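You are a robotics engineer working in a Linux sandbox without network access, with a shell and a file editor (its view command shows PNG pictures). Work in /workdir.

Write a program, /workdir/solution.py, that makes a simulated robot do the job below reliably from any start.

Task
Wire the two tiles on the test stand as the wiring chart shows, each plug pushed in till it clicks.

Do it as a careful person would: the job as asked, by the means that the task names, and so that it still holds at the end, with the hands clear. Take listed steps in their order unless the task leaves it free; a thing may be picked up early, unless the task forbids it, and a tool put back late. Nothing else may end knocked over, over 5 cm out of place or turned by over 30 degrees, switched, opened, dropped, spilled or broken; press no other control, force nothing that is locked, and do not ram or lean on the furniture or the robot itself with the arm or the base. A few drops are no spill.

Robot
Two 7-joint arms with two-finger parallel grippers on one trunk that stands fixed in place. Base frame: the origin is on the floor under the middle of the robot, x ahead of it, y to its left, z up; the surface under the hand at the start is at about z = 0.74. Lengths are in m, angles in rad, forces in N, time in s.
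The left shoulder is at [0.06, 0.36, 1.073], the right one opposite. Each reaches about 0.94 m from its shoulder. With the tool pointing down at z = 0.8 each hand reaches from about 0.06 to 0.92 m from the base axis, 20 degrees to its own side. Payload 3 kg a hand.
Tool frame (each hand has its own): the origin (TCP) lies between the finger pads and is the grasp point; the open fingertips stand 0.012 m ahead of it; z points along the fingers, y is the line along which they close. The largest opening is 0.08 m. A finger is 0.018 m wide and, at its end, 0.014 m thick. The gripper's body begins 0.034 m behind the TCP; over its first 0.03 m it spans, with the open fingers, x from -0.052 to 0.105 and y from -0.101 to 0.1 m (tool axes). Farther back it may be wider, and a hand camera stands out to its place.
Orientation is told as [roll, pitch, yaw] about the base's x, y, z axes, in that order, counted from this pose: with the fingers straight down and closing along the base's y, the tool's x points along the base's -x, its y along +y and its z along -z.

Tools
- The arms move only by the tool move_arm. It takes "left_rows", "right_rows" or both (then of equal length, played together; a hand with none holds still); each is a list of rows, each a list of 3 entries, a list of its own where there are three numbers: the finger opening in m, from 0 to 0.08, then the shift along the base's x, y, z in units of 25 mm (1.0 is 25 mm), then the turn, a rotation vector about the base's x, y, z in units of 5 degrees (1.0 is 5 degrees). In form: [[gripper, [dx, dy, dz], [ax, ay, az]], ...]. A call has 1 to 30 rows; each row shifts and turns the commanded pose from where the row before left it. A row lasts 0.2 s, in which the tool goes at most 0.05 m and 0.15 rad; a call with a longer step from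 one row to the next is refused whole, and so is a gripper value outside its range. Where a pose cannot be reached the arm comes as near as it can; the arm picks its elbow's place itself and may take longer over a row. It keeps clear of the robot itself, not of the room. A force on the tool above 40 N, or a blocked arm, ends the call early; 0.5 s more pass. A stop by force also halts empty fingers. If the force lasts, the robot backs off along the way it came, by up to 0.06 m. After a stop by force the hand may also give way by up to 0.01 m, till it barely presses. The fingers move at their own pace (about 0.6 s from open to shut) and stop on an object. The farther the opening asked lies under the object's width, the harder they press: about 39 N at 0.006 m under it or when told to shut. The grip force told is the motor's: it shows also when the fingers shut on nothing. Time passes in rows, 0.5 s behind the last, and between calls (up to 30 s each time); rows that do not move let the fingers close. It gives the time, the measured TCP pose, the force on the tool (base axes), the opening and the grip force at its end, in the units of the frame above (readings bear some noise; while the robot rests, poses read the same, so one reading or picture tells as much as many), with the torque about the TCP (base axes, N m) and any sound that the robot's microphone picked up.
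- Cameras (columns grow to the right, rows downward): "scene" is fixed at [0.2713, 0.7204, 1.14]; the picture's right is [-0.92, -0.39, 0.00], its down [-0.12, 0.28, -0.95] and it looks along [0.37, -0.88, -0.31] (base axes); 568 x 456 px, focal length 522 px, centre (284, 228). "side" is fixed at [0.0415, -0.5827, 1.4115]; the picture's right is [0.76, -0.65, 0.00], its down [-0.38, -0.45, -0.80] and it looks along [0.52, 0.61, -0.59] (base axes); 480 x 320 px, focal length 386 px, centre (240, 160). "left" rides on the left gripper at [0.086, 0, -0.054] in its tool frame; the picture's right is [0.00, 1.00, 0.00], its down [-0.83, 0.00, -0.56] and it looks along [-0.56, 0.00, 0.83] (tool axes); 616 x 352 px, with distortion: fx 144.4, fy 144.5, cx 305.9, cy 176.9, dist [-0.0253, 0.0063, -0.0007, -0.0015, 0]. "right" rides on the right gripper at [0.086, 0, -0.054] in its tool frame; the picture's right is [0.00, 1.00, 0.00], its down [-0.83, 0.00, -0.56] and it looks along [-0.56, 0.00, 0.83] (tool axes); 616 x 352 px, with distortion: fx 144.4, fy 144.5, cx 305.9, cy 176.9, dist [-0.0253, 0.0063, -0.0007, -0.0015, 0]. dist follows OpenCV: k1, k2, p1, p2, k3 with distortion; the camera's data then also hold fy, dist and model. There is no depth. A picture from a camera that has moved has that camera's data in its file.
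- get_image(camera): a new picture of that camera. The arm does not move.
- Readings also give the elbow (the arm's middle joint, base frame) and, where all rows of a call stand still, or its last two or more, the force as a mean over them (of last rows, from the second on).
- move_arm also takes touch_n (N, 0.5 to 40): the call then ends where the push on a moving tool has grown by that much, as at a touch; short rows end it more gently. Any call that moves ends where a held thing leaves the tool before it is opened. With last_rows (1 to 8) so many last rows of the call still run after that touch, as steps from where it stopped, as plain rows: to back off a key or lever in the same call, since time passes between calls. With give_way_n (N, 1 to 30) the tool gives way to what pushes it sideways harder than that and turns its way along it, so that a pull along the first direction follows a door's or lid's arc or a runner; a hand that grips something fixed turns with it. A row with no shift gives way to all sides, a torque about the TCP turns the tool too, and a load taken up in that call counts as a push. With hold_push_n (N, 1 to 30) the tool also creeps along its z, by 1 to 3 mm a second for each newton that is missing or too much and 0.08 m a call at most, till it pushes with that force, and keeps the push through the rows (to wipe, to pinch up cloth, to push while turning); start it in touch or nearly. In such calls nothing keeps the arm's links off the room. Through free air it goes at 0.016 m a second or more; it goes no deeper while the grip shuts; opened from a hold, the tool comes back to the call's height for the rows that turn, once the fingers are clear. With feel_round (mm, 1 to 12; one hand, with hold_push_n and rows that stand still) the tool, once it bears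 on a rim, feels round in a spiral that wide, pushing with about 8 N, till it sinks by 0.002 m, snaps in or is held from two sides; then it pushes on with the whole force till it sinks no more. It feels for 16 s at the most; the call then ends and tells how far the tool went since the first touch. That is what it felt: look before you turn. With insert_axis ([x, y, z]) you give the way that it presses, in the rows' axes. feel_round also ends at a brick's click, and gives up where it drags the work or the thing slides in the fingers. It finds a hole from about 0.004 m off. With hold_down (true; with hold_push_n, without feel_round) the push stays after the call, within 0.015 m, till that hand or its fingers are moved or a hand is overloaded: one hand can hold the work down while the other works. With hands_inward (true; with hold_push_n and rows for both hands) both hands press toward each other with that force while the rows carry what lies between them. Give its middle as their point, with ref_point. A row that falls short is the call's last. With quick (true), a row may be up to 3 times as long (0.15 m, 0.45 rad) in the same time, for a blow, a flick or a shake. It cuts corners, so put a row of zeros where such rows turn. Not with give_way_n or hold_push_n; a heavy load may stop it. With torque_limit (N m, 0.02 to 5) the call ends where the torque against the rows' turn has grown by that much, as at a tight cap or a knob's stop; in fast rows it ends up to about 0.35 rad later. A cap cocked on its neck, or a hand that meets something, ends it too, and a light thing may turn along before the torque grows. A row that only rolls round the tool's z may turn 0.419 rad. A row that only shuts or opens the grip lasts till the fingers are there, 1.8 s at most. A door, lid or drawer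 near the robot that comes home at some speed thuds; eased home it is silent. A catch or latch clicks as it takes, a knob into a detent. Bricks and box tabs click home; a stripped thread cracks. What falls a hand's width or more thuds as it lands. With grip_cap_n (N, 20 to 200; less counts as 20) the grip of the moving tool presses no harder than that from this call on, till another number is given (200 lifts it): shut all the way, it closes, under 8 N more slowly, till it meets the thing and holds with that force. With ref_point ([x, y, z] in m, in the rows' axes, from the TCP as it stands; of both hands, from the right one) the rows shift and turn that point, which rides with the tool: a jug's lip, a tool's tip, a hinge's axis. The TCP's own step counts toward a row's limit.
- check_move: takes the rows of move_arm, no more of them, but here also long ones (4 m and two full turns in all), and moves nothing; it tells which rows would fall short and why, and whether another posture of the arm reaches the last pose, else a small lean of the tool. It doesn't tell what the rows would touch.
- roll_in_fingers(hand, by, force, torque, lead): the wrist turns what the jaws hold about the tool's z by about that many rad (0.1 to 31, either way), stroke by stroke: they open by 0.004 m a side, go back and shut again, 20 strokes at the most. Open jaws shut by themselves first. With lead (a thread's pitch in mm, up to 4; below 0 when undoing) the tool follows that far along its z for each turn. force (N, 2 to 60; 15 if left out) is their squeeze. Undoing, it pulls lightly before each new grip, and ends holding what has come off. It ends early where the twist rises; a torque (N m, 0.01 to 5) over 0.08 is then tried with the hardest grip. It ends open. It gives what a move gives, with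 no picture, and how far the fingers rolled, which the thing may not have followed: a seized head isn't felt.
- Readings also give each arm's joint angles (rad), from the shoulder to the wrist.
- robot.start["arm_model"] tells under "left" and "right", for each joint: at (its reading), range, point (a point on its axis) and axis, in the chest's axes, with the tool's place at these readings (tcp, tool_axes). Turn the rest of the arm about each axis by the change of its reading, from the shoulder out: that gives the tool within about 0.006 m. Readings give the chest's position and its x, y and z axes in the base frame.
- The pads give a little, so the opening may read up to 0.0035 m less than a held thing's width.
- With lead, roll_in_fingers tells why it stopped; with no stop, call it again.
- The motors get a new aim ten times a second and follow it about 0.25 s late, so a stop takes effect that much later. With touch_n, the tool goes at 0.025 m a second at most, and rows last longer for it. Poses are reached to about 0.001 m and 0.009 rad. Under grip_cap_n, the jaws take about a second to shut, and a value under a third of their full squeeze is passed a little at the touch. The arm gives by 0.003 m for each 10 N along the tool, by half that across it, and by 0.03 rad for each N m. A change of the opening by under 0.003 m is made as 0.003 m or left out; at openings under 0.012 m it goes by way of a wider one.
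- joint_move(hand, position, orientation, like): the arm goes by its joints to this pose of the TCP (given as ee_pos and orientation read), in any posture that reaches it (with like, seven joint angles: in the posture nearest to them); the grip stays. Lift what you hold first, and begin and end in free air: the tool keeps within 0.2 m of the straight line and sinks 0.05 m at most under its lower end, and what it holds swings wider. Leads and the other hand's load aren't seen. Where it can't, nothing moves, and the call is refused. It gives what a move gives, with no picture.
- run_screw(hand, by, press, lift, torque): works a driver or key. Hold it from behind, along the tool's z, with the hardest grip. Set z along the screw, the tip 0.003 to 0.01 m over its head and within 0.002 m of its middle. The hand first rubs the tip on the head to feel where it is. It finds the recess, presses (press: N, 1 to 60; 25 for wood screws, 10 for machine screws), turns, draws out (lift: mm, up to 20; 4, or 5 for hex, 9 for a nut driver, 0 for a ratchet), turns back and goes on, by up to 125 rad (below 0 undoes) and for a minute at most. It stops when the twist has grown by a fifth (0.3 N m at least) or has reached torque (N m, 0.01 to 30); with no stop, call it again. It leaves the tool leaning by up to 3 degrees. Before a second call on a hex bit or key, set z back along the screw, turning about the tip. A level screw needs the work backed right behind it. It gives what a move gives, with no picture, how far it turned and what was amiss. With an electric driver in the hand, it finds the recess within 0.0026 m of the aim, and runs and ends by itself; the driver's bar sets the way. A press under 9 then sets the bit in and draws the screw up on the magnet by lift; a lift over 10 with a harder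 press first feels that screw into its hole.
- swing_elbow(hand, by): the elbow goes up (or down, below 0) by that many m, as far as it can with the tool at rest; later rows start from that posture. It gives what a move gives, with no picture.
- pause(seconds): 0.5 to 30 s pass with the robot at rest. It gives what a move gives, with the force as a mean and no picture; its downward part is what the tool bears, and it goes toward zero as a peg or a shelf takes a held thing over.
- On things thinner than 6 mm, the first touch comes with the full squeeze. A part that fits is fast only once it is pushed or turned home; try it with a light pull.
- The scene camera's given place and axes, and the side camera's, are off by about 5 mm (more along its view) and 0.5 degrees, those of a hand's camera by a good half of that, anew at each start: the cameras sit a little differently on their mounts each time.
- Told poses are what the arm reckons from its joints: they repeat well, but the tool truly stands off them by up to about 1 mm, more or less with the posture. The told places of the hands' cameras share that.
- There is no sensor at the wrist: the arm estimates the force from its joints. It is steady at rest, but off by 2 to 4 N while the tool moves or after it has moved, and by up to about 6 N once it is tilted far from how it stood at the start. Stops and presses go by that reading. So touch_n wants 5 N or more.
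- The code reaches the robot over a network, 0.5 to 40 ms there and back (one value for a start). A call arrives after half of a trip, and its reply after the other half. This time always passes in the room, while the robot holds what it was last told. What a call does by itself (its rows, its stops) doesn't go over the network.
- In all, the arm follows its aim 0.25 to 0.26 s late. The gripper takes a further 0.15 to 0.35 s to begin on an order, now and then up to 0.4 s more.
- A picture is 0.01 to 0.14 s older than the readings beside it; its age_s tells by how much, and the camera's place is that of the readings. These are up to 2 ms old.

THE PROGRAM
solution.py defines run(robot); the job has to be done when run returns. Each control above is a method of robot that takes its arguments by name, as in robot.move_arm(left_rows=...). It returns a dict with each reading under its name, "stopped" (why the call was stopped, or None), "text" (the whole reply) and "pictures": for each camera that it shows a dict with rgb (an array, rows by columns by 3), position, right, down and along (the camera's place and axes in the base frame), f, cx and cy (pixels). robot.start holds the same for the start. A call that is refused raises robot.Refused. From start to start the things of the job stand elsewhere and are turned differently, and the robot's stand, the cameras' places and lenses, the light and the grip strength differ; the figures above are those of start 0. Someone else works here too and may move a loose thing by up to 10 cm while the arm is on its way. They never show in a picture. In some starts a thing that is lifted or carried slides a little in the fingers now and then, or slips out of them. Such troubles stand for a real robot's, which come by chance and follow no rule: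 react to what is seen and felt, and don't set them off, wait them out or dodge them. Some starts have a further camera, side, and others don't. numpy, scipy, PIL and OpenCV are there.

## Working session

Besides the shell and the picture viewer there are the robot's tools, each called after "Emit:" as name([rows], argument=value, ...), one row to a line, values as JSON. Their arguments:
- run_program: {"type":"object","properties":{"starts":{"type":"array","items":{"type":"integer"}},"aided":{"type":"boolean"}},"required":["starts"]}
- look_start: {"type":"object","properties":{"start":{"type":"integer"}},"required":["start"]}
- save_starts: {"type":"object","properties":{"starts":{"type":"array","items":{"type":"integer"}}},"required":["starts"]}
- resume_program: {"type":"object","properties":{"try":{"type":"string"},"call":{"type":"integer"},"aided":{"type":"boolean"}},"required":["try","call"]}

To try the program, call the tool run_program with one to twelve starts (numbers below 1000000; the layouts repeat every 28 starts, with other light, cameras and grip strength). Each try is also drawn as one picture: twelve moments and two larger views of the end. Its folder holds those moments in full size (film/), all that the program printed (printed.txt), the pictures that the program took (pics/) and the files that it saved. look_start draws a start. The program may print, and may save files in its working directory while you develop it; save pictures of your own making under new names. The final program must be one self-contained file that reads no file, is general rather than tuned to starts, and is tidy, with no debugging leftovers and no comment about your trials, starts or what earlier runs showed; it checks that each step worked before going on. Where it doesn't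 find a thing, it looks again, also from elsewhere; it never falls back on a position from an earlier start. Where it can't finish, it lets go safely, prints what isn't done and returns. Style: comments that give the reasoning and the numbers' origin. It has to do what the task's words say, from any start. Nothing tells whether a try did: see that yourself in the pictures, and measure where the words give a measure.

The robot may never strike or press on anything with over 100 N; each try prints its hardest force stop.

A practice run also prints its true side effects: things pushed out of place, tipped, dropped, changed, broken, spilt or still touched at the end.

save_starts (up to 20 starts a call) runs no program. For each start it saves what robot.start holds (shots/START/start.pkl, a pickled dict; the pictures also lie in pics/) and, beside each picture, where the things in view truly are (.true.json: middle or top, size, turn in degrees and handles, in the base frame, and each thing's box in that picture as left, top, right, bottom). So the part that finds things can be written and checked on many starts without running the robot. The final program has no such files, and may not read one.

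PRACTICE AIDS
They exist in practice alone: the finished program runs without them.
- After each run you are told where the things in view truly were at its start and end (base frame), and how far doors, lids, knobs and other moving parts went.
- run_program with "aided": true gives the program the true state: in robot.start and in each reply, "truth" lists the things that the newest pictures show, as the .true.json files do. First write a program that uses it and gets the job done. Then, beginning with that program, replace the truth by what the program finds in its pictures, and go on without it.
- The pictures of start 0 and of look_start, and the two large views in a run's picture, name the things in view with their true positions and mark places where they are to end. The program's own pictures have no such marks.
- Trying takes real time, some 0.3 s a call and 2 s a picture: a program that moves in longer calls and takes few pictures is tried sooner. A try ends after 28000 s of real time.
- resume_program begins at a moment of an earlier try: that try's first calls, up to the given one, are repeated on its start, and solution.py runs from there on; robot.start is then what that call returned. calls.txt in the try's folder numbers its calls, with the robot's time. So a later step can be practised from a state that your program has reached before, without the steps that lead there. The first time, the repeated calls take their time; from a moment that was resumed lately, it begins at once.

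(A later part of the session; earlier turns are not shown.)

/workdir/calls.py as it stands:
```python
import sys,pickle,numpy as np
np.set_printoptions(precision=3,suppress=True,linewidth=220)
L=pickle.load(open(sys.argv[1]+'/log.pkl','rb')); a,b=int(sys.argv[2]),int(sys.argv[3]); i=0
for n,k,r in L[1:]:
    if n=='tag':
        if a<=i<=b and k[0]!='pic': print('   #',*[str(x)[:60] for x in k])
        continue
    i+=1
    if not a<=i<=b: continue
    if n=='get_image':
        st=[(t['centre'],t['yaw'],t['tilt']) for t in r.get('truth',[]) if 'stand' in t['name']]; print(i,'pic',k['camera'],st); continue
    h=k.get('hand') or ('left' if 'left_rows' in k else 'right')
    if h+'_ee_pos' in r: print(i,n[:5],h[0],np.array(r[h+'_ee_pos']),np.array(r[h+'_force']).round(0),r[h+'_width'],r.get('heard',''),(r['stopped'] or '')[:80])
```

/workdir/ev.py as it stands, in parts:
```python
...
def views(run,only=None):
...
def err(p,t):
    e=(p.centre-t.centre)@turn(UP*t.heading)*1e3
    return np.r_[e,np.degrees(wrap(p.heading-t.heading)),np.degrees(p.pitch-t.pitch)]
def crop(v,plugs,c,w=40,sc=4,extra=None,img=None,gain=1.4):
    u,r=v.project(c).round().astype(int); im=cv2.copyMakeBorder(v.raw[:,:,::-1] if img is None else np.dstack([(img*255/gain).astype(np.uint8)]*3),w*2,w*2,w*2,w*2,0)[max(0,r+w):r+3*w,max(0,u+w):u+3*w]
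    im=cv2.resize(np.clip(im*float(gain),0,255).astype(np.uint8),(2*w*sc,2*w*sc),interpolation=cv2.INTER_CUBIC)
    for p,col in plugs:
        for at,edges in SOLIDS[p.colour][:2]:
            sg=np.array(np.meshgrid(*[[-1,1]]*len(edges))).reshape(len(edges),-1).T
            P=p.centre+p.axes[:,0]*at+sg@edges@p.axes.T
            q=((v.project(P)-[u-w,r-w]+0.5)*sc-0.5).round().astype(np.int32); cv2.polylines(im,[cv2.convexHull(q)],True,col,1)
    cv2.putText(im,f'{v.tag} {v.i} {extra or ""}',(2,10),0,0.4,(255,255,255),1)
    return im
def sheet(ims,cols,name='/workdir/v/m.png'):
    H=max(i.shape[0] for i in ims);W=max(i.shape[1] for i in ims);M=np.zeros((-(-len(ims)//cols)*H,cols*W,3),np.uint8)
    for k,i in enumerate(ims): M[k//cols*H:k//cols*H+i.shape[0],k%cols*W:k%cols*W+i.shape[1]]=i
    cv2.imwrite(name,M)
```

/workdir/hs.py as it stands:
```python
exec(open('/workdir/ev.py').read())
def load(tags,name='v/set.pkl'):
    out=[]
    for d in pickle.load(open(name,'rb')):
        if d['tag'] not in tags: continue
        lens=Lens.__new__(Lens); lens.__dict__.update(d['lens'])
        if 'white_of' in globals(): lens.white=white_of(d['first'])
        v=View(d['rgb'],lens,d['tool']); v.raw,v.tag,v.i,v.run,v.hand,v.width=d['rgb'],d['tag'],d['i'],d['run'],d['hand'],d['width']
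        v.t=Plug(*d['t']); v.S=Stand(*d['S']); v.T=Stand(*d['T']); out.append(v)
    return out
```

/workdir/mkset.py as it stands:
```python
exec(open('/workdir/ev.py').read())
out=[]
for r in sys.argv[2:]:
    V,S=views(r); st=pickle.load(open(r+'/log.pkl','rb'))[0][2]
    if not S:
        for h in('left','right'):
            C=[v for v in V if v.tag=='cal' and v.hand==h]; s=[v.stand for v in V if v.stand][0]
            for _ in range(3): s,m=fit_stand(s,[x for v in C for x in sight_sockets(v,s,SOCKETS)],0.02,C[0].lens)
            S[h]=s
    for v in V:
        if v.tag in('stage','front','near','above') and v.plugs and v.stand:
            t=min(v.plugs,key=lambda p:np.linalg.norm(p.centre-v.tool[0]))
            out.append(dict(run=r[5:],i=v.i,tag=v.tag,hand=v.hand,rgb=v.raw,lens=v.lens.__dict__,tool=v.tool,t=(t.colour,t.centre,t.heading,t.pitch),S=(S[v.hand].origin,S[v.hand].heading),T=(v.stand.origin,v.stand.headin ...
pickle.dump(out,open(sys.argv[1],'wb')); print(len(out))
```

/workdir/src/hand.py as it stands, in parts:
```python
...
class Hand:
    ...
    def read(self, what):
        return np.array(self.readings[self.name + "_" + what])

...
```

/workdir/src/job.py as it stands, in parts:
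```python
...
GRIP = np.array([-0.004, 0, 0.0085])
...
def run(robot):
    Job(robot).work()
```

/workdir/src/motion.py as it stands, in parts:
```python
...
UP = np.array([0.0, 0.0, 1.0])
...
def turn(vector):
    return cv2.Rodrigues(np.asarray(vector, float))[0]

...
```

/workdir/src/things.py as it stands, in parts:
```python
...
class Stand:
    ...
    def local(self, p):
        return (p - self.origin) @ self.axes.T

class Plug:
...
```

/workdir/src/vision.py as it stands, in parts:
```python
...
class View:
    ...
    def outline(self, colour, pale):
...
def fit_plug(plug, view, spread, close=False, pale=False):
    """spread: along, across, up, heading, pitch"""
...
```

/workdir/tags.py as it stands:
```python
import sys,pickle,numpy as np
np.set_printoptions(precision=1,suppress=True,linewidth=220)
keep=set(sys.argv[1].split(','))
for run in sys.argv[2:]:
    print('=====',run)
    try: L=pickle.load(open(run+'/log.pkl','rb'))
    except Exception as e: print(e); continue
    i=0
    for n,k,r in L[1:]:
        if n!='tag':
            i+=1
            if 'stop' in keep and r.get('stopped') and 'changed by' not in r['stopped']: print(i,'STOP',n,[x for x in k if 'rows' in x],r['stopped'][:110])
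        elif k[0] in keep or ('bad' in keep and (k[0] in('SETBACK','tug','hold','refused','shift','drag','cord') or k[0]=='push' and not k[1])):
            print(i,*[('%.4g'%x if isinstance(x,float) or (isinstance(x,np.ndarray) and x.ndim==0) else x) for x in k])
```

View /workdir/runs/015_start6/film.png

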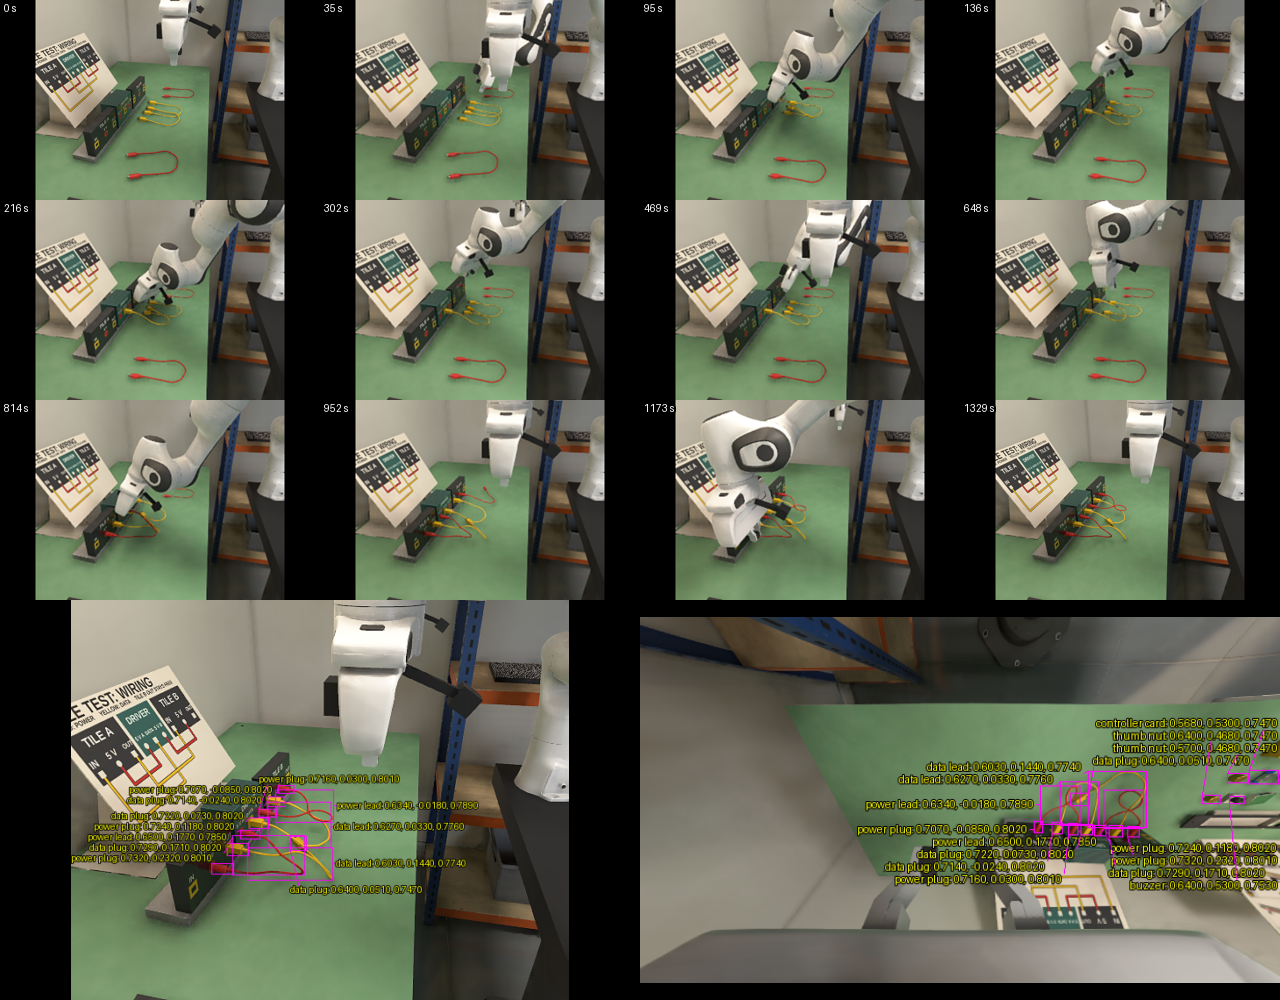

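```bash
cd /workdir && export OMP_NUM_THREADS=1 && python3 calls.py runs/015_start6 107 117 | cut -c1-170; python3 calls.py runs/015_start6 268 274 | cut -c1-170; python3 tags.py stop,bad,lead,pick runs/015_start6 | awk '$1>=350 && $1<600' | cut -c1-110; cat > pic.py <<'E'
exec(open('/workdir/ev.py').read())
# pic.py run cols scale i1 i2 ... : whole pictures (nearest call numbers)
V,S=views(sys.argv[1]); sc=float(sys.argv[3]); ims=[]
for a in sys.argv[4:]:
    v=min(V,key=lambda v:abs(v.i-int(a))); im=v.raw[:,:,::-1]; im=im[20:300,108:508]; im=np.clip(im*(200/np.percentile(im,85)),0,255).astype(np.uint8)
    im=cv2.resize(im,None,fx=sc,fy=sc,interpolation=cv2.INTER_CUBIC); cv2.putText(im,f'{v.tag} {v.i}',(2,12),0,0.5,(255,0,255),1); ims.append(im)
sheet(ims,int(sys.argv[2]))
E
python3 pic.py runs/015_start6 2 1.8 49 107 114 271
```

```text
107 pic left [([0.777, 0.069, 0.801], -95.0, 0)]
   # lead tile A IN ['y(131 62 h-27)', 'y(-0 16 h0)'] 8 17 2
   # pick left y(131 62 h-27) [ 0. 23.]
108 joint l [ 0.659 -0.05   0.929] [ 0.  1. -2.] 0.0261  
109 move_ l [ 0.659 -0.05   0.88 ] [ 0. -1. -2.] 0.029  
110 move_ l [ 0.659 -0.05   0.881] [ 0. -1. -2.] 0.029  
111 pic left [([0.777, 0.069, 0.801], -95.0, 0)]
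   # fit yellow [ 0.663 -0.051  0.748] -0.5126898272800027 1.05
112 move_ l [ 0.66  -0.049  0.805] [-1.  0. -1.] 0.029  
113 move_ l [ 0.66  -0.049  0.805] [-0.  0. -0.] 0.029  
114 pic left [([0.777, 0.069, 0.801], -95.0, 0)]
   # fit yellow [ 0.664 -0.051  0.748] -0.5254346016407516 1.06
115 move_ l [ 0.661 -0.05   0.768] [ 0. -1. -1.] 0.029  stopped in row 2 (left hand): the force on the tool changed by as much as was as
   # SETBACK the left hand did not arrive: stopped in row 2 (left hand): 
116 move_ l [ 0.661 -0.05   0.768] [-0.  0. -1.] 0.029  
117 move_ l [ 0.66 -0.05  0.93] [-1. -0. -1.] 0.029  
268 pic right [([0.777, 0.069, 0.801], -95.0, 0)]
   # fit yellow [ 0.666 -0.017  0.747] 0.00318287516061444 1.02
269 move_ r [ 0.662 -0.017  0.806] [-0.  0.  0.] 0.0281  
270 move_ r [ 0.662 -0.017  0.806] [-1.  0.  0.] 0.0281  
271 pic right [([0.777, 0.069, 0.801], -95.0, 0)]
   # fit yellow [ 0.666 -0.017  0.747] -0.0007119067363920983 1.03
272 move_ r [ 0.662 -0.016  0.769] [-2.  2. -1.] 0.0281  stopped in row 2 (right hand): the force on the tool changed by as much as was a
   # SETBACK the right hand did not arrive: stopped in row 2 (right hand)
273 move_ r [ 0.663 -0.017  0.769] [-2.  2. -1.] 0.0281  
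274 move_ r [ 0.662 -0.017  0.929] [-2.  1. -3.] 0.0281  
362 lead tile A OUT ['y(132 60 h-26)', 'y(190 56 h4)'] 13 7 2
362 shift y(94 63 h3) [150. 120.]
362 pick right y(94 63 h3) [ 0. 23.]
370 SETBACK the right hand did not arrive: stopped in row 2 (right hand): the force on the tool changed by as 
388 lead tile A OUT ['y(191 56 h3)', 'y(133 60 h-26)'] 13 6 2
388 shift y(95 63 h3) [150. 120.]
388 pick right y(95 63 h3) [ 0. 23.]
396 SETBACK the right hand did not arrive: stopped in row 2 (right hand): the force on the tool changed by as 
414 lead tile A OUT ['y(133 59 h-26)', 'y(191 56 h4)'] 12 5 2
414 pick right y(133 59 h-26) [ 0. 23.]
461 lead tile A OUT ['y(192 56 h3)', 'y(98 16 h0)'] 26 34 2
461 pick left y(192 56 h3) [ 0. 23.]
504 lead tile A 5V ['r(-264 150 h11)', 'r(-192 140 h10)'] 10 50 0
504 pick left r(-192 140 h10) [ 0. 23.]
545 lead tile A 5V ['r(-263 144 h49)', 'r(-160 16 h0)'] 9 10 0
545 pick left r(-263 144 h49) [ 0. 23.]
586 lead driver 5V B ['r(279 103 h14)', 'r(371 80 h13)'] 8 52 1
586 drag left y(73 51 h-48) [ 10.1 119.7] [-50. 240.] -37
591 cord 0 [0.4 0.6 6.6] [2.4 0.  1.4]
593 SETBACK the fingers missed the cord
597 lead driver 5V B ['r(279 103 h13)', 'r(371 80 h13)'] 8 52 0
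597 pick right r(279 103 h13) [ 0. 23.]
```

View /workdir/v/m.png

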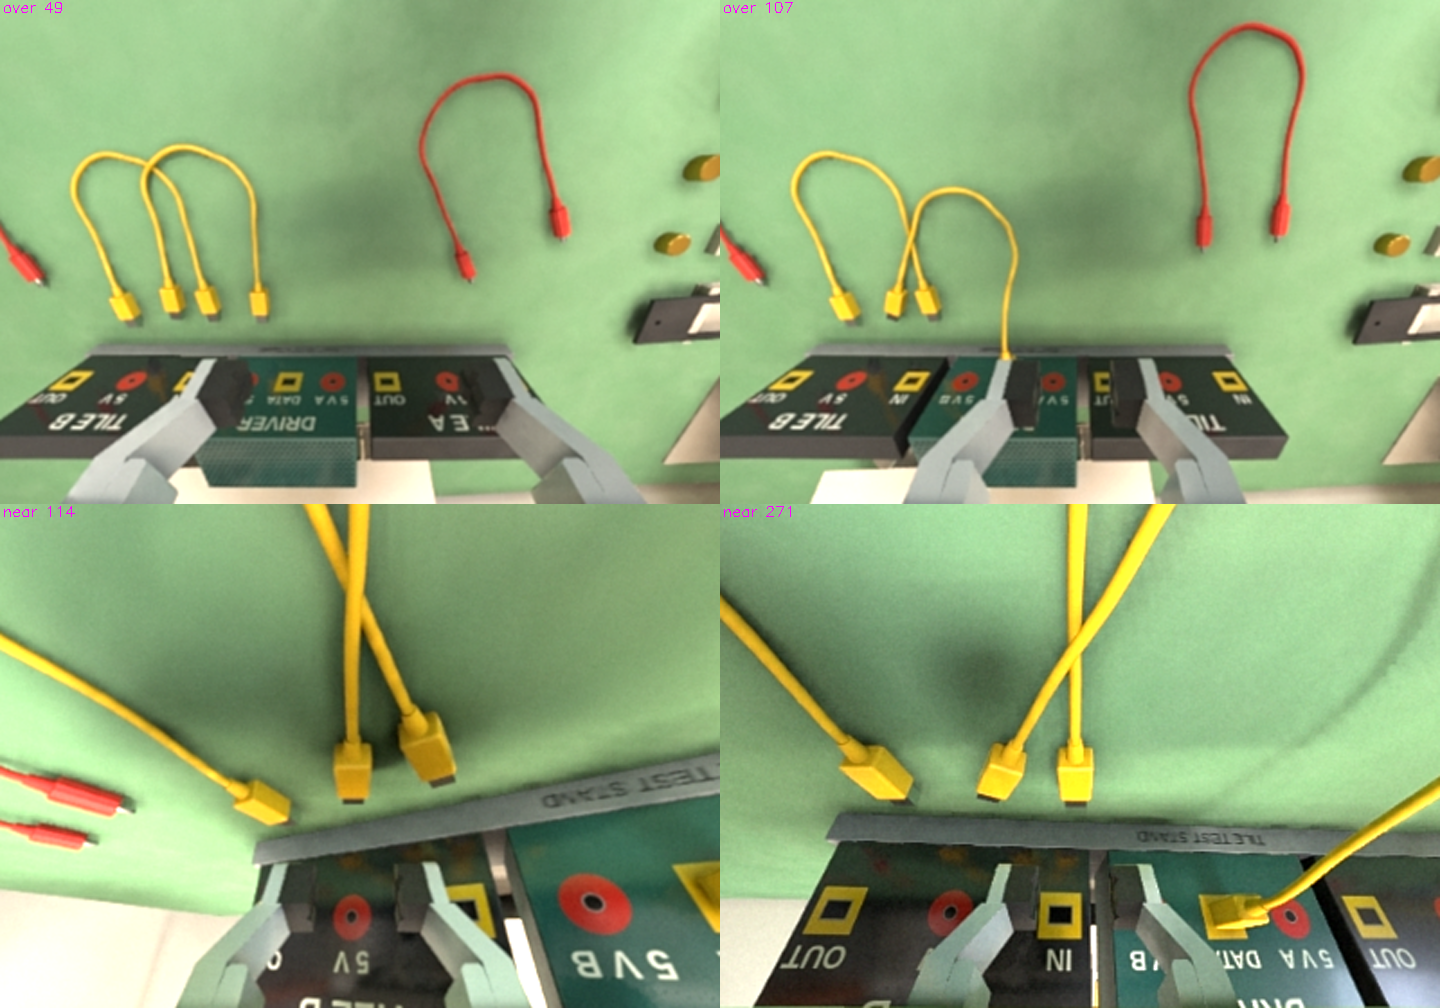

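```bash
cd /workdir && export OMP_NUM_THREADS=1 && python3 tags.py stop,bad,lead,pick,held,width runs/015_start3 | awk '$1<400' | cut -c1-150; python3 pic.py runs/015_start3 3 1.3 49 65 85 105 125 145 165 200 260
```

```text
49 lead tile A IN ['y(-104 65 h7)', 'y(-200 77 h9)'] 19 41 3
49 shift y(-1 73 h-2) [  0. 120.]
49 pick right y(-1 73 h-2) [ 0. 23.]
59 width 0.0152 [-0.3 -0.4 -0.1] [ 0.4 -0.1  0.8]
67 lead tile A IN ['y(-200 77 h8)', 'y(-104 65 h7)'] 14 46 3
67 shift r(-108 137 h7) [-130.  160.]
67 pick left r(-108 137 h7) [ 0. 23.]
76 width 0.0125 [-0.9 -0.7  0.9] [-0.7 -3.7  3.5]
83 lead tile A IN ['y(-216 92 h49)', 'y(-151 103 h-30)'] 19 41 3
83 pick left y(-216 92 h49) [ 0. 23.]
92 width 0.0152 [-0.   0.1  0.5] [-0.6 -0.8 -0.8]
95 held yellow [ 3.9 -0.  -9. ] [-1.3  0.4  1.9] 7.43 1.08
139 lead tile A IN ['y(-156 89 h-100)', 'y(-222 16 h0)'] 21 39 1
139 drag left y(-156 89 h-100) [-256.1   88.6] [-270.  140.] 114
143 cord 0 [-0.7 -1.   4.7] [-3.   0.1  5.4]
145 SETBACK the fingers missed the cord
159 lead tile A IN ['y(-151 103 h-95)', 'y(-222 16 h0)'] 18 42 1
159 drag left y(-151 103 h-95) [-261.6   92.7] [-290.  100.] 113
163 cord 0 [-0.5 -2.4  0.9] [-1.3 -0.9  3.6]
165 SETBACK the fingers missed the cord
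179 lead tile A IN ['y(-151 101 h-105)', 'y(-222 16 h0)'] 20 40 1
179 drag left y(-151 101 h-105) [-268.4   92.2] [-300.  100.] -54
183 cord 0 [0.3 0.6 1.2] [0.4 1.  2.9]
185 SETBACK the fingers missed the cord
188 lead tile A IN ['y(-41 168 h-69)', 'y(-222 16 h0)'] 12 48 3
188 pick right y(-41 168 h-69) [ 0. 23.]
198 width 0.0155 [ 0.2  0.2 -0.7] [-0.2 -1.9 -0.4]
201 held yellow [ 4.1 -0.  -7.8] [-4.4  0.7  4.8] -5.195 1.08
217 push False None  0:1 2:8 3:15 tcp d 23.5
222 held yellow [ 4.1 -0.  -7.8] [-4.1  0.7  4.7] -5.008 1.09
231 push False None  -0:-0 3:4 3:11 3:16 3:23 tcp d 23.4
236 held yellow [ 4.1 -0.  -7.8] [-4.3  0.6  4.8] -5.23 1.08
245 push False None  -1:-1 3:4 3:11 3:18 3:24 tcp d 23.2
250 held yellow [ 4.1 -0.  -7.8] [-4.2  0.6  4.8] -5.255 1.07
259 push False None  -0:-0 3:5 3:10 3:16 3:23 tcp d 23.6
264 held yellow [ 4.1 -0.  -7.8] [-4.2  0.5  4.8] -4.369 1.05
273 push False None  -0:1 3:6 3:13 3:18 3:24 tcp d 23.3
278 held yellow [ 4.1 -0.  -7.8] [-4.   0.6  4.8] -4.799 1.07
287 push False None  -0:1 3:7 3:12 3:18 3:25 tcp d 23.4
296 SETBACK the plug does not go in
300 lead tile A IN ['y(-53 103 h-19)', 'y(-222 16 h0)'] 13 47 3
300 pick right y(-53 103 h-19) [ 0. 23.]
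310 width 0.016 [-0.2  0.5  0.5] [ 0.9 -1.  -1.1]
313 held yellow [ 4.3 -0.  -9. ] [-2.4  0.5 10.2] 7.991 1
317 SETBACK the plug sits askew in the fingers
321 lead tile A IN ['y(-53 101 h-17)', 'y(-222 16 h0)'] 13 47 3
321 pick right y(-53 101 h-17) [ 0. 23.]
331 width 0.016 [ 0.3  1.2 -0.4] [-1.1 -1.5 -0.5]
334 held yellow [ 4.1 -0.  -8.1] [-1.7  0.3 10.8] 12.35 1.03
338 SETBACK the plug sits askew in the fingers
342 lead tile A IN ['y(-51 102 h-18)', 'y(-222 16 h0)'] 12 48 3
342 pick right y(-51 102 h-18) [ 0. 23.]
352 width 0.016 [ 0.1  0.1 -0.4] [ 0.5 -1.2  0.3]
355 held yellow [ 4.  -0.  -8.1] [-2.7  0.5  9.6] 8.71 1.01
379 STOP move_arm ['right_rows'] stopped in row 2 (right hand): the force on the tool passed its limit at 41 N (the readings are from after the
379 push False stopped in row 2 (right hand): the force on the tool passed its limit at 41 N (the readings are from after the stop); the commanded pos
383 held yellow [ 4.  -0.  -8.1] [-3.1  0.3  9.5] 21.19 1.05
389 SETBACK the plug sits askew in the fingers
393 lead tile A IN ['y(-52 108 h-18)', 'y(-222 16 h0)'] 14 46 3
393 pick right y(-52 108 h-18) [ 0. 23.]
```

View /workdir/v/m.png

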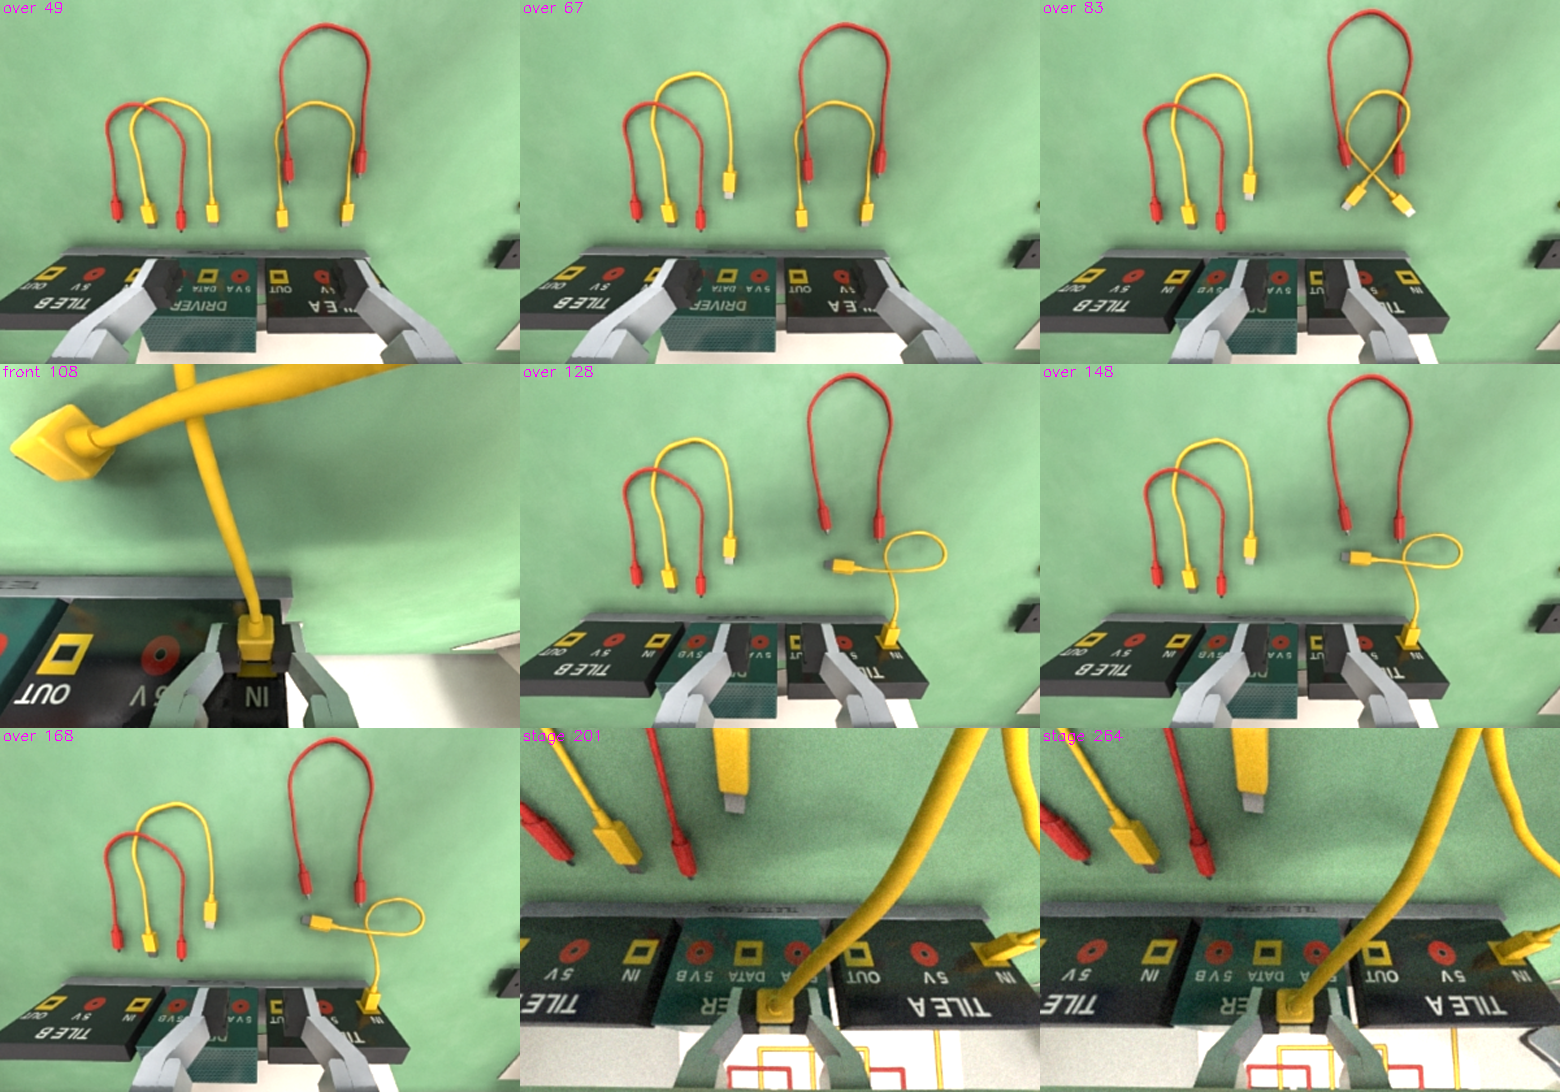

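```bash
cd /workdir && export OMP_NUM_THREADS=1 && cat > tr.py <<'E'
exec(open('/workdir/ev.py').read())
# tr.py run a b [w]: truth of the plug nearest to the tool, with crops
V,S=views(sys.argv[1]); L=[x for n,k,x in pickle.load(open(sys.argv[1]+'/log.pkl','rb'))[1:] if n!='tag']; ims=[]
for v in V:
    if int(sys.argv[2])<=v.i<=int(sys.argv[3]) and v.tag in('above','near','stage','front'):
        T=[t for t in L[v.i-1].get('truth',[]) if t['name'].endswith('plug')]
        if not T: continue
        t=min(T,key=lambda t:np.linalg.norm((np.array(t['centre'])-v.tool[0])*(1,1,0.3))); s=S[v.hand]; c=np.array(t['centre'])
        print(v.i,v.tag,s.local(c)*1e3,'z',c[2],'yaw',t['yaw'],'tilt',t['tilt'],'in hand',(c-v.tool[0])@s.axes.T*1e3,np.diff(t['foot_top_z']).round(3)*1e3)
        ims.append(crop(v,[],c,40,3,gain=1.3))
sheet(ims,6)
E
python3 tr.py runs/015_start3 190 243; cp v/m.png v/m1.png;  python3 tr.py runs/015_start3 300 385; python3 -c "
import cv2,numpy as np
a,b=cv2.imread('v/m1.png'),cv2.imread('v/m.png'); cv2.imwrite('v/m.png',np.vstack([a[:240],b]))"
```

```text
193 above [-39.5 166.9 -52.1] z 0.75 yaw -160.0 tilt 76 in hand [   4.3   -2.9 -129.9] [26.]
196 near [-39.5 166.9 -52.1] z 0.75 yaw -160.0 tilt 76 in hand [  4.4  -3.  -55.7] [26.]
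201 stage [-25.   50.6  54.9] z 0.857 yaw -93.0 tilt 76 in hand [ 0.   1.7 -5. ] [26.]
214 front [ 1.5 31.  -2.1] z 0.8 yaw -93.0 tilt 81 in hand [ 0.7  1.5 -5.2] [22.]
222 stage [26.  51.4 54.9] z 0.857 yaw -92.0 tilt 76 in hand [ 0.7  1.8 -4.5] [26.]
226 front [ 0.5 31.  -2.1] z 0.8 yaw -92.0 tilt 81 in hand [ 0.1  0.9 -5.7] [22.]
236 stage [-24.   51.5  54.9] z 0.857 yaw -92.0 tilt 76 in hand [ 0.5  1.5 -4.8] [26.]
240 front [ 1.5 31.  -0.1] z 0.802 yaw -92.0 tilt 81 in hand [ 0.1  0.5 -5.4] [21.]
305 above [-51.9 102.2 -49.1] z 0.753 yaw -108.0 tilt 66 in hand [   1.4   -4.4 -126.5] [34.]
308 near [-51.9 102.2 -49.1] z 0.753 yaw -108.0 tilt 66 in hand [  0.4  -3.2 -52.1] [34.]
313 stage [-24.1  47.5  56.9] z 0.859 yaw -92.0 tilt 66 in hand [-0.1 -1.8 -2.8] [34.]
326 above [-51.9 100.2 -48.1] z 0.754 yaw -106.0 tilt 65 in hand [   0.7   -4.3 -126.1] [35.]
329 near [-51.9 100.2 -48.1] z 0.754 yaw -106.0 tilt 65 in hand [  1.4  -3.3 -51.3] [35.]
334 stage [-23.1  46.5  57.9] z 0.86 yaw -91.0 tilt 66 in hand [ 0.2 -2.6 -2.5] [33.]
347 above [-49.9 101.1 -49.1] z 0.753 yaw -108.0 tilt 67 in hand [   0.8   -4.6 -126.8] [33.]
350 near [-49.9 101.1 -49.1] z 0.753 yaw -108.0 tilt 67 in hand [  0.   -4.  -52.3] [33.]
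355 stage [-24.1  46.5  56.9] z 0.859 yaw -91.0 tilt 67 in hand [ 0.1 -2.7 -3. ] [32.]
368 front [ 0.5 32.   4.9] z 0.807 yaw -92.0 tilt 66 in hand [ 0.8 -1.5 -2.8] [33.]
383 stage [25.  51.4 56.9] z 0.859 yaw -91.0 tilt 54 in hand [ 0.1  2.  -2.4] [42.]
```

View /workdir/v/m.png

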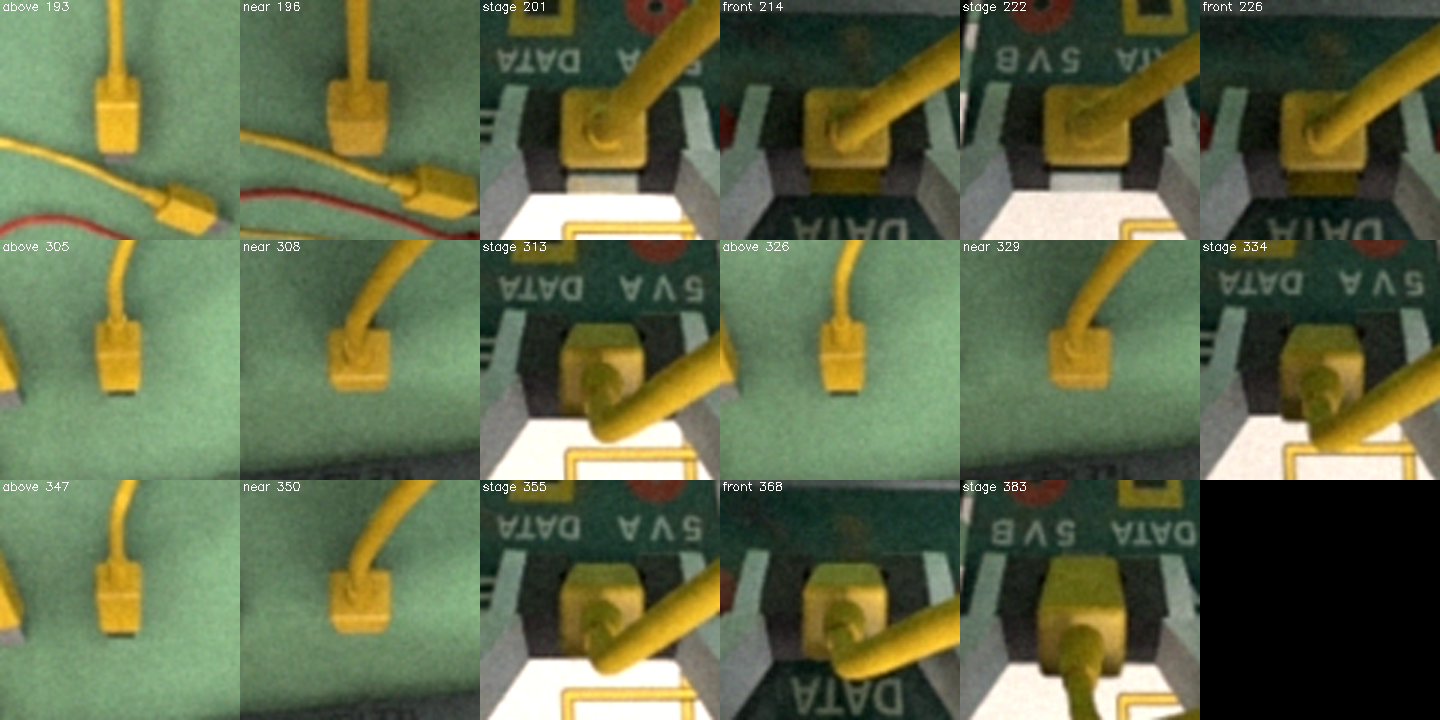

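```bash
cd /workdir && export OMP_NUM_THREADS=1 && python3 tags.py stop,bad,lead,fit runs/015_start3 | awk '$1>590 && $1<720' | cut -c1-120 | head -24; python3 tags.py push runs/015_start[1245] | cut -c1-330 | sed 's/stopped in row.*measured one/STOP/'; python3 tr.py runs/015_start1 168 200;  python3 tr.py runs/015_start4 140 200; python3 pic.py runs/015_start3 3 1.3 640 645 1000
```

```text
616 lead tile A OUT ['y(-1 113 h28)', 'y(98 16 h0)'] 11 49 3
621 fit yellow [ 0.7 -0.1  0.7] 0.4659 0.98
624 fit yellow [ 0.7 -0.1  0.7] 0.4566 0.99
659 lead tile A 5V ['r(-203 148 h12)', 'r(-129 158 h17)'] 11 49 2
659 shift y(-66 152 h7) [-50. 170.]
663 fit yellow [0.6 0.  0.7] -0.1657 0.45
663 SETBACK the plug is not where it was seen
668 lead tile A 5V ['r(-203 148 h13)', 'r(-129 158 h17)'] 11 49 2
668 shift y(-66 152 h7) [-50. 170.]
672 fit yellow [0.6 0.  0.7] -0.245 0.47
672 SETBACK the plug is not where it was seen
677 lead tile A 5V ['r(-203 148 h13)', 'r(-129 158 h17)'] 13 47 2
677 shift y(-65 151 h7) [-40. 160.]
681 fit yellow [0.6 0.  0.7] -0.1017 0.39
681 SETBACK the plug is not where it was seen
686 lead tile A 5V ['r(-203 148 h13)', 'r(-129 158 h17)'] 11 49 2
686 shift y(-66 151 h7) [-50. 170.]
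690 fit yellow [0.6 0.  0.7] -0.2249 0.48
690 SETBACK the plug is not where it was seen
695 lead tile A 5V ['r(-203 148 h13)', 'r(-129 159 h17)'] 12 48 2
695 shift y(-66 152 h7) [-50. 170.]
699 fit yellow [0.6 0.  0.7] -0.1915 0.45
699 SETBACK the plug is not where it was seen
704 lead tile A 5V ['r(-203 148 h13)', 'r(-129 158 h17)'] 10 50 2
===== runs/015_start1
99 push True None  0:1 3:5 6:3 6:8 7:12 7:16 8:21 8:26 12:21 tcp d 18.3
141 push True None  -0:-0 4:3 6:3 7:5 7:10 8:16 10:14 13:13 tcp d 17.0
185 push False STOP  0:1 3:7 4:9 5:12 5:18 5:24 6:29 7:32 8:35 9:6 tcp d 21.4
200 push True None  -1:-1 3:6 5:4 6:8 7:11 8:15 11:10 tcp d 19.0
243 push True None  0:1 3:6 6:5 7:7 7:11 8:14 9:19 11:17 13:18 tcp d 18.2
283 push True None  0:2 3:7 4:9 5:11 6:15 8:14 11:14 tcp d 17.4
323 push True None  -1:1 2:7 3:10 4:13 6:14 7:12 tcp d 22.4
362 push True None  -0:2 3:8 4:10 6:11 8:11 tcp d 19.7
403 push True None  -1:2 2:8 3:10 4:15 5:19 7:17 9:19 tcp d 18.1
===== runs/015_start2
96 push True None  -0:-0 3:7 5:6 6:11 6:12 7:16 10:11 tcp d 19.6
138 push True None  -1:1 2:7 5:8 6:11 6:15 7:17 10:12 12:13 tcp d 16.8
189 push True None  -0:1 2:10 5:8 5:12 6:16 6:20 7:25 11:18 tcp d 19.1
233 push True None  -1:1 3:6 6:6 6:9 7:13 8:17 8:22 11:16 12:20 tcp d 18.9
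272 push True None  -0:2 3:8 3:9 5:10 8:10 tcp d 19.9
312 push True None  -1:4 1:9 3:9 4:12 6:13 8:11 tcp d 18.7
361 push True None  -0:2 3:3 5:7 5:9 7:12 9:11 tcp d 17.5
400 push True None  -1:3 2:9 3:12 3:15 6:15 tcp d 22.6
===== runs/015_start4
82 push True None  -0:-0 3:7 5:6 6:10 7:15 8:14 11:12 tcp d 18.9
124 push True None  0:0 4:5 6:6 7:9 8:14 9:12 12:12 tcp d 17.8
186 push False None  0:2 3:8 4:13 5:14 5:19 6:24 6:29 7:30 8:37 tcp d 21.7
203 push True None  -0:1 2:6 6:7 6:10 7:15 7:20 8:25 12:17 tcp d 17.7
246 push True None  -1:1 2:5 4:9 6:8 7:12 8:16 8:19 12:16 tcp d 19.6
286 push True None  -0:3 3:10 3:14 4:19 4:22 8:17 tcp d 18.8
346 push True None  -1:2 3:7 4:10 4:15 8:11 tcp d 18.2
387 push True None  -0:-0 4:2 4:6 6:9 8:10 10:10 tcp d 17.4
427 push True None  -1:2 3:6 5:9 6:12 8:12 10:12 tcp d 17.8
===== runs/015_start5
80 push True None  -0:0 3:5 5:5 6:9 7:12 7:14 11:11 tcp d 18.1
122 push True None  0:1 3:6 5:6 6:10 7:14 7:17 11:11 tcp d 18.6
164 push True None  -0:-0 2:6 5:5 5:8 6:14 7:17 7:23 11:17 tcp d 19.4
205 push True None  0:0 4:4 5:7 6:10 7:12 8:16 12:10 tcp d 17.6
266 push True None  -0:1 3:6 3:9 4:12 5:17 6:21 8:16 tcp d 18.5
304 push True None  -1:2 3:7 4:8 6:8 tcp d 22.9
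341 push False None  0:3 1:19 tcp d 26.5
359 push True None  -1:-0 2:7 3:11 3:15 4:21 5:24 5:29 7:29 8:31 tcp d 19.1
400 push True None  0:3 3:11 4:13 4:17 5:19 7:20 9:19 tcp d 17.9
175 front [98.6 28.4 -0.2] z 0.802 yaw -83.0 tilt 96 in hand [ 0.2 -6.6 -8.7] [19.]
189 stage [122.8  45.2  49.8] z 0.852 yaw -84.0 tilt 94 in hand [ 0.2 -5.7 -9.9] [17.]
193 front [98.5 29.4 -0.2] z 0.802 yaw -83.0 tilt 92 in hand [-0.3 -4.6 -9.5] [15.]
140 near [ 70.4 154.2 -54.8] z 0.747 yaw -92.0 tilt 90 in hand [  0.1  -6.2 -58.1] [14.]
145 stage [71.4 44.2 45.2] z 0.847 yaw -89.0 tilt 114 in hand [ -0.3  -5.2 -14.6] [34.]
156 above [ 99.5  92.7 -54.8] z 0.747 yaw -82.0 tilt 90 in hand [  -1.6   -6.2 -133. ] [14.]
159 near [ 99.5  92.7 -54.8] z 0.747 yaw -82.0 tilt 90 in hand [ -1.3  -5.8 -58.1] [14.]
164 stage [71.4 43.2 52.2] z 0.854 yaw -89.0 tilt 90 in hand [-0.5 -5.4 -7.9] [14.]
177 front [98.6 28.7 -0.8] z 0.801 yaw -89.0 tilt 95 in hand [-0.5 -5.7 -7.6] [18.]
191 stage [121.4  45.1  52.2] z 0.854 yaw -89.0 tilt 89 in hand [ 0.4 -4.6 -8.1] [15.]
195 front [98.6 29.7  1.2] z 0.803 yaw -89.0 tilt 92 in hand [ 0.3 -4.4 -7.4] [16.]
```

View /workdir/v/m.png

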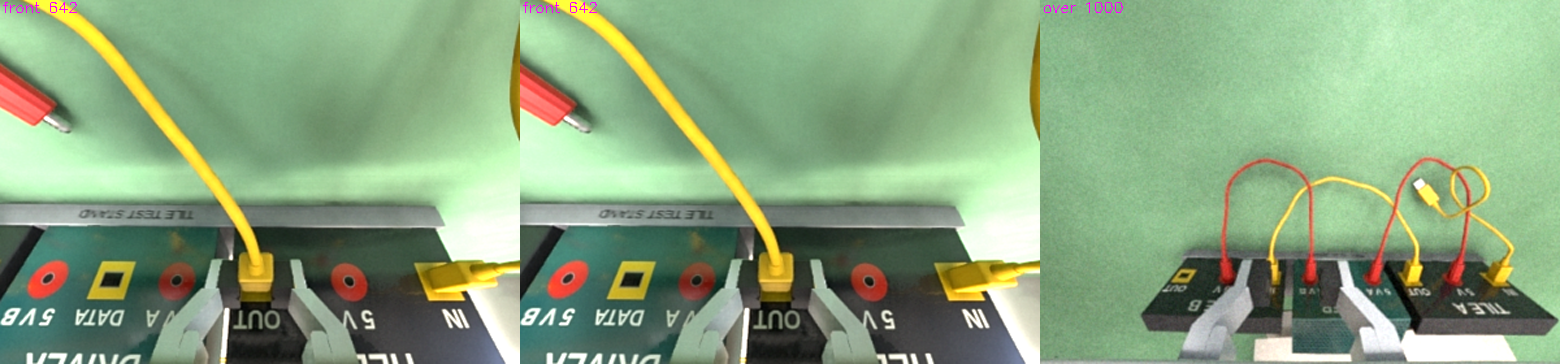

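```bash
cd /workdir && export OMP_NUM_THREADS=1 && python3 mkset.py v/set2.pkl runs/014_* runs/015_* && cat > t3.py <<'E'
exec(open('/workdir/hs.py').read())
V=[v for v in load(('stage',),'v/set2.pkl') if not(v.run=='014_start2' and 300<v.i<501 or v.run=='015_start3' and v.i>200)]
E=[];ims=[]
for v in V:
    t=v.t; hd=v.S.heading; p=fit_plug(Plug(t.colour,v.tool[0]-turn(UP*hd)@GRIP,hd),v,(0.001,0.002,0.003,0,0.2),True,True); e=err(p,t)
    tip=lambda p:(p.centre+p.axes[:,0]*0.025)[2]*1e3
    E.append(np.r_[e[[0,1,2,4]],tip(p)-tip(t),p.likeness*10,t.colour=='red'])
    if abs(e[4])>3: ims+=[crop(v,[],p.centre,26,3,v.run[-1]+' p%.0f'%np.degrees(t.pitch),gain=1.5),crop(v,[(p,(255,0,255))],p.centre,26,3,'p%.0f'%np.degrees(p.pitch),v.outline(t.colour,True))]
E=np.array(E)
for c in(0,1): X=E[E[:,-1]==c,:-1]; print(len(X),np.median(X,0),X.std(0),X.min(0),X.max(0))
sheet(ims[:40],10)
E
python3 t3.py
```

```text
406
32 [-0.8  0.7  0.4 -1.3  0.1 10.4] [0.7 0.9 0.7 1.4 1.  0.2] [-1.6 -0.8 -0.6 -4.6 -2.6 10. ] [ 1.6  2.4  2.1  1.6  1.7 10.8]
38 [-1.2  1.1  1.   0.   1.2 10.5] [1.8 0.8 0.8 1.6 1.  0.6] [-6.3 -0.9 -0.1 -6.  -1.1  7.8] [ 1.4  2.1  3.1  2.3  2.8 10.9]
```

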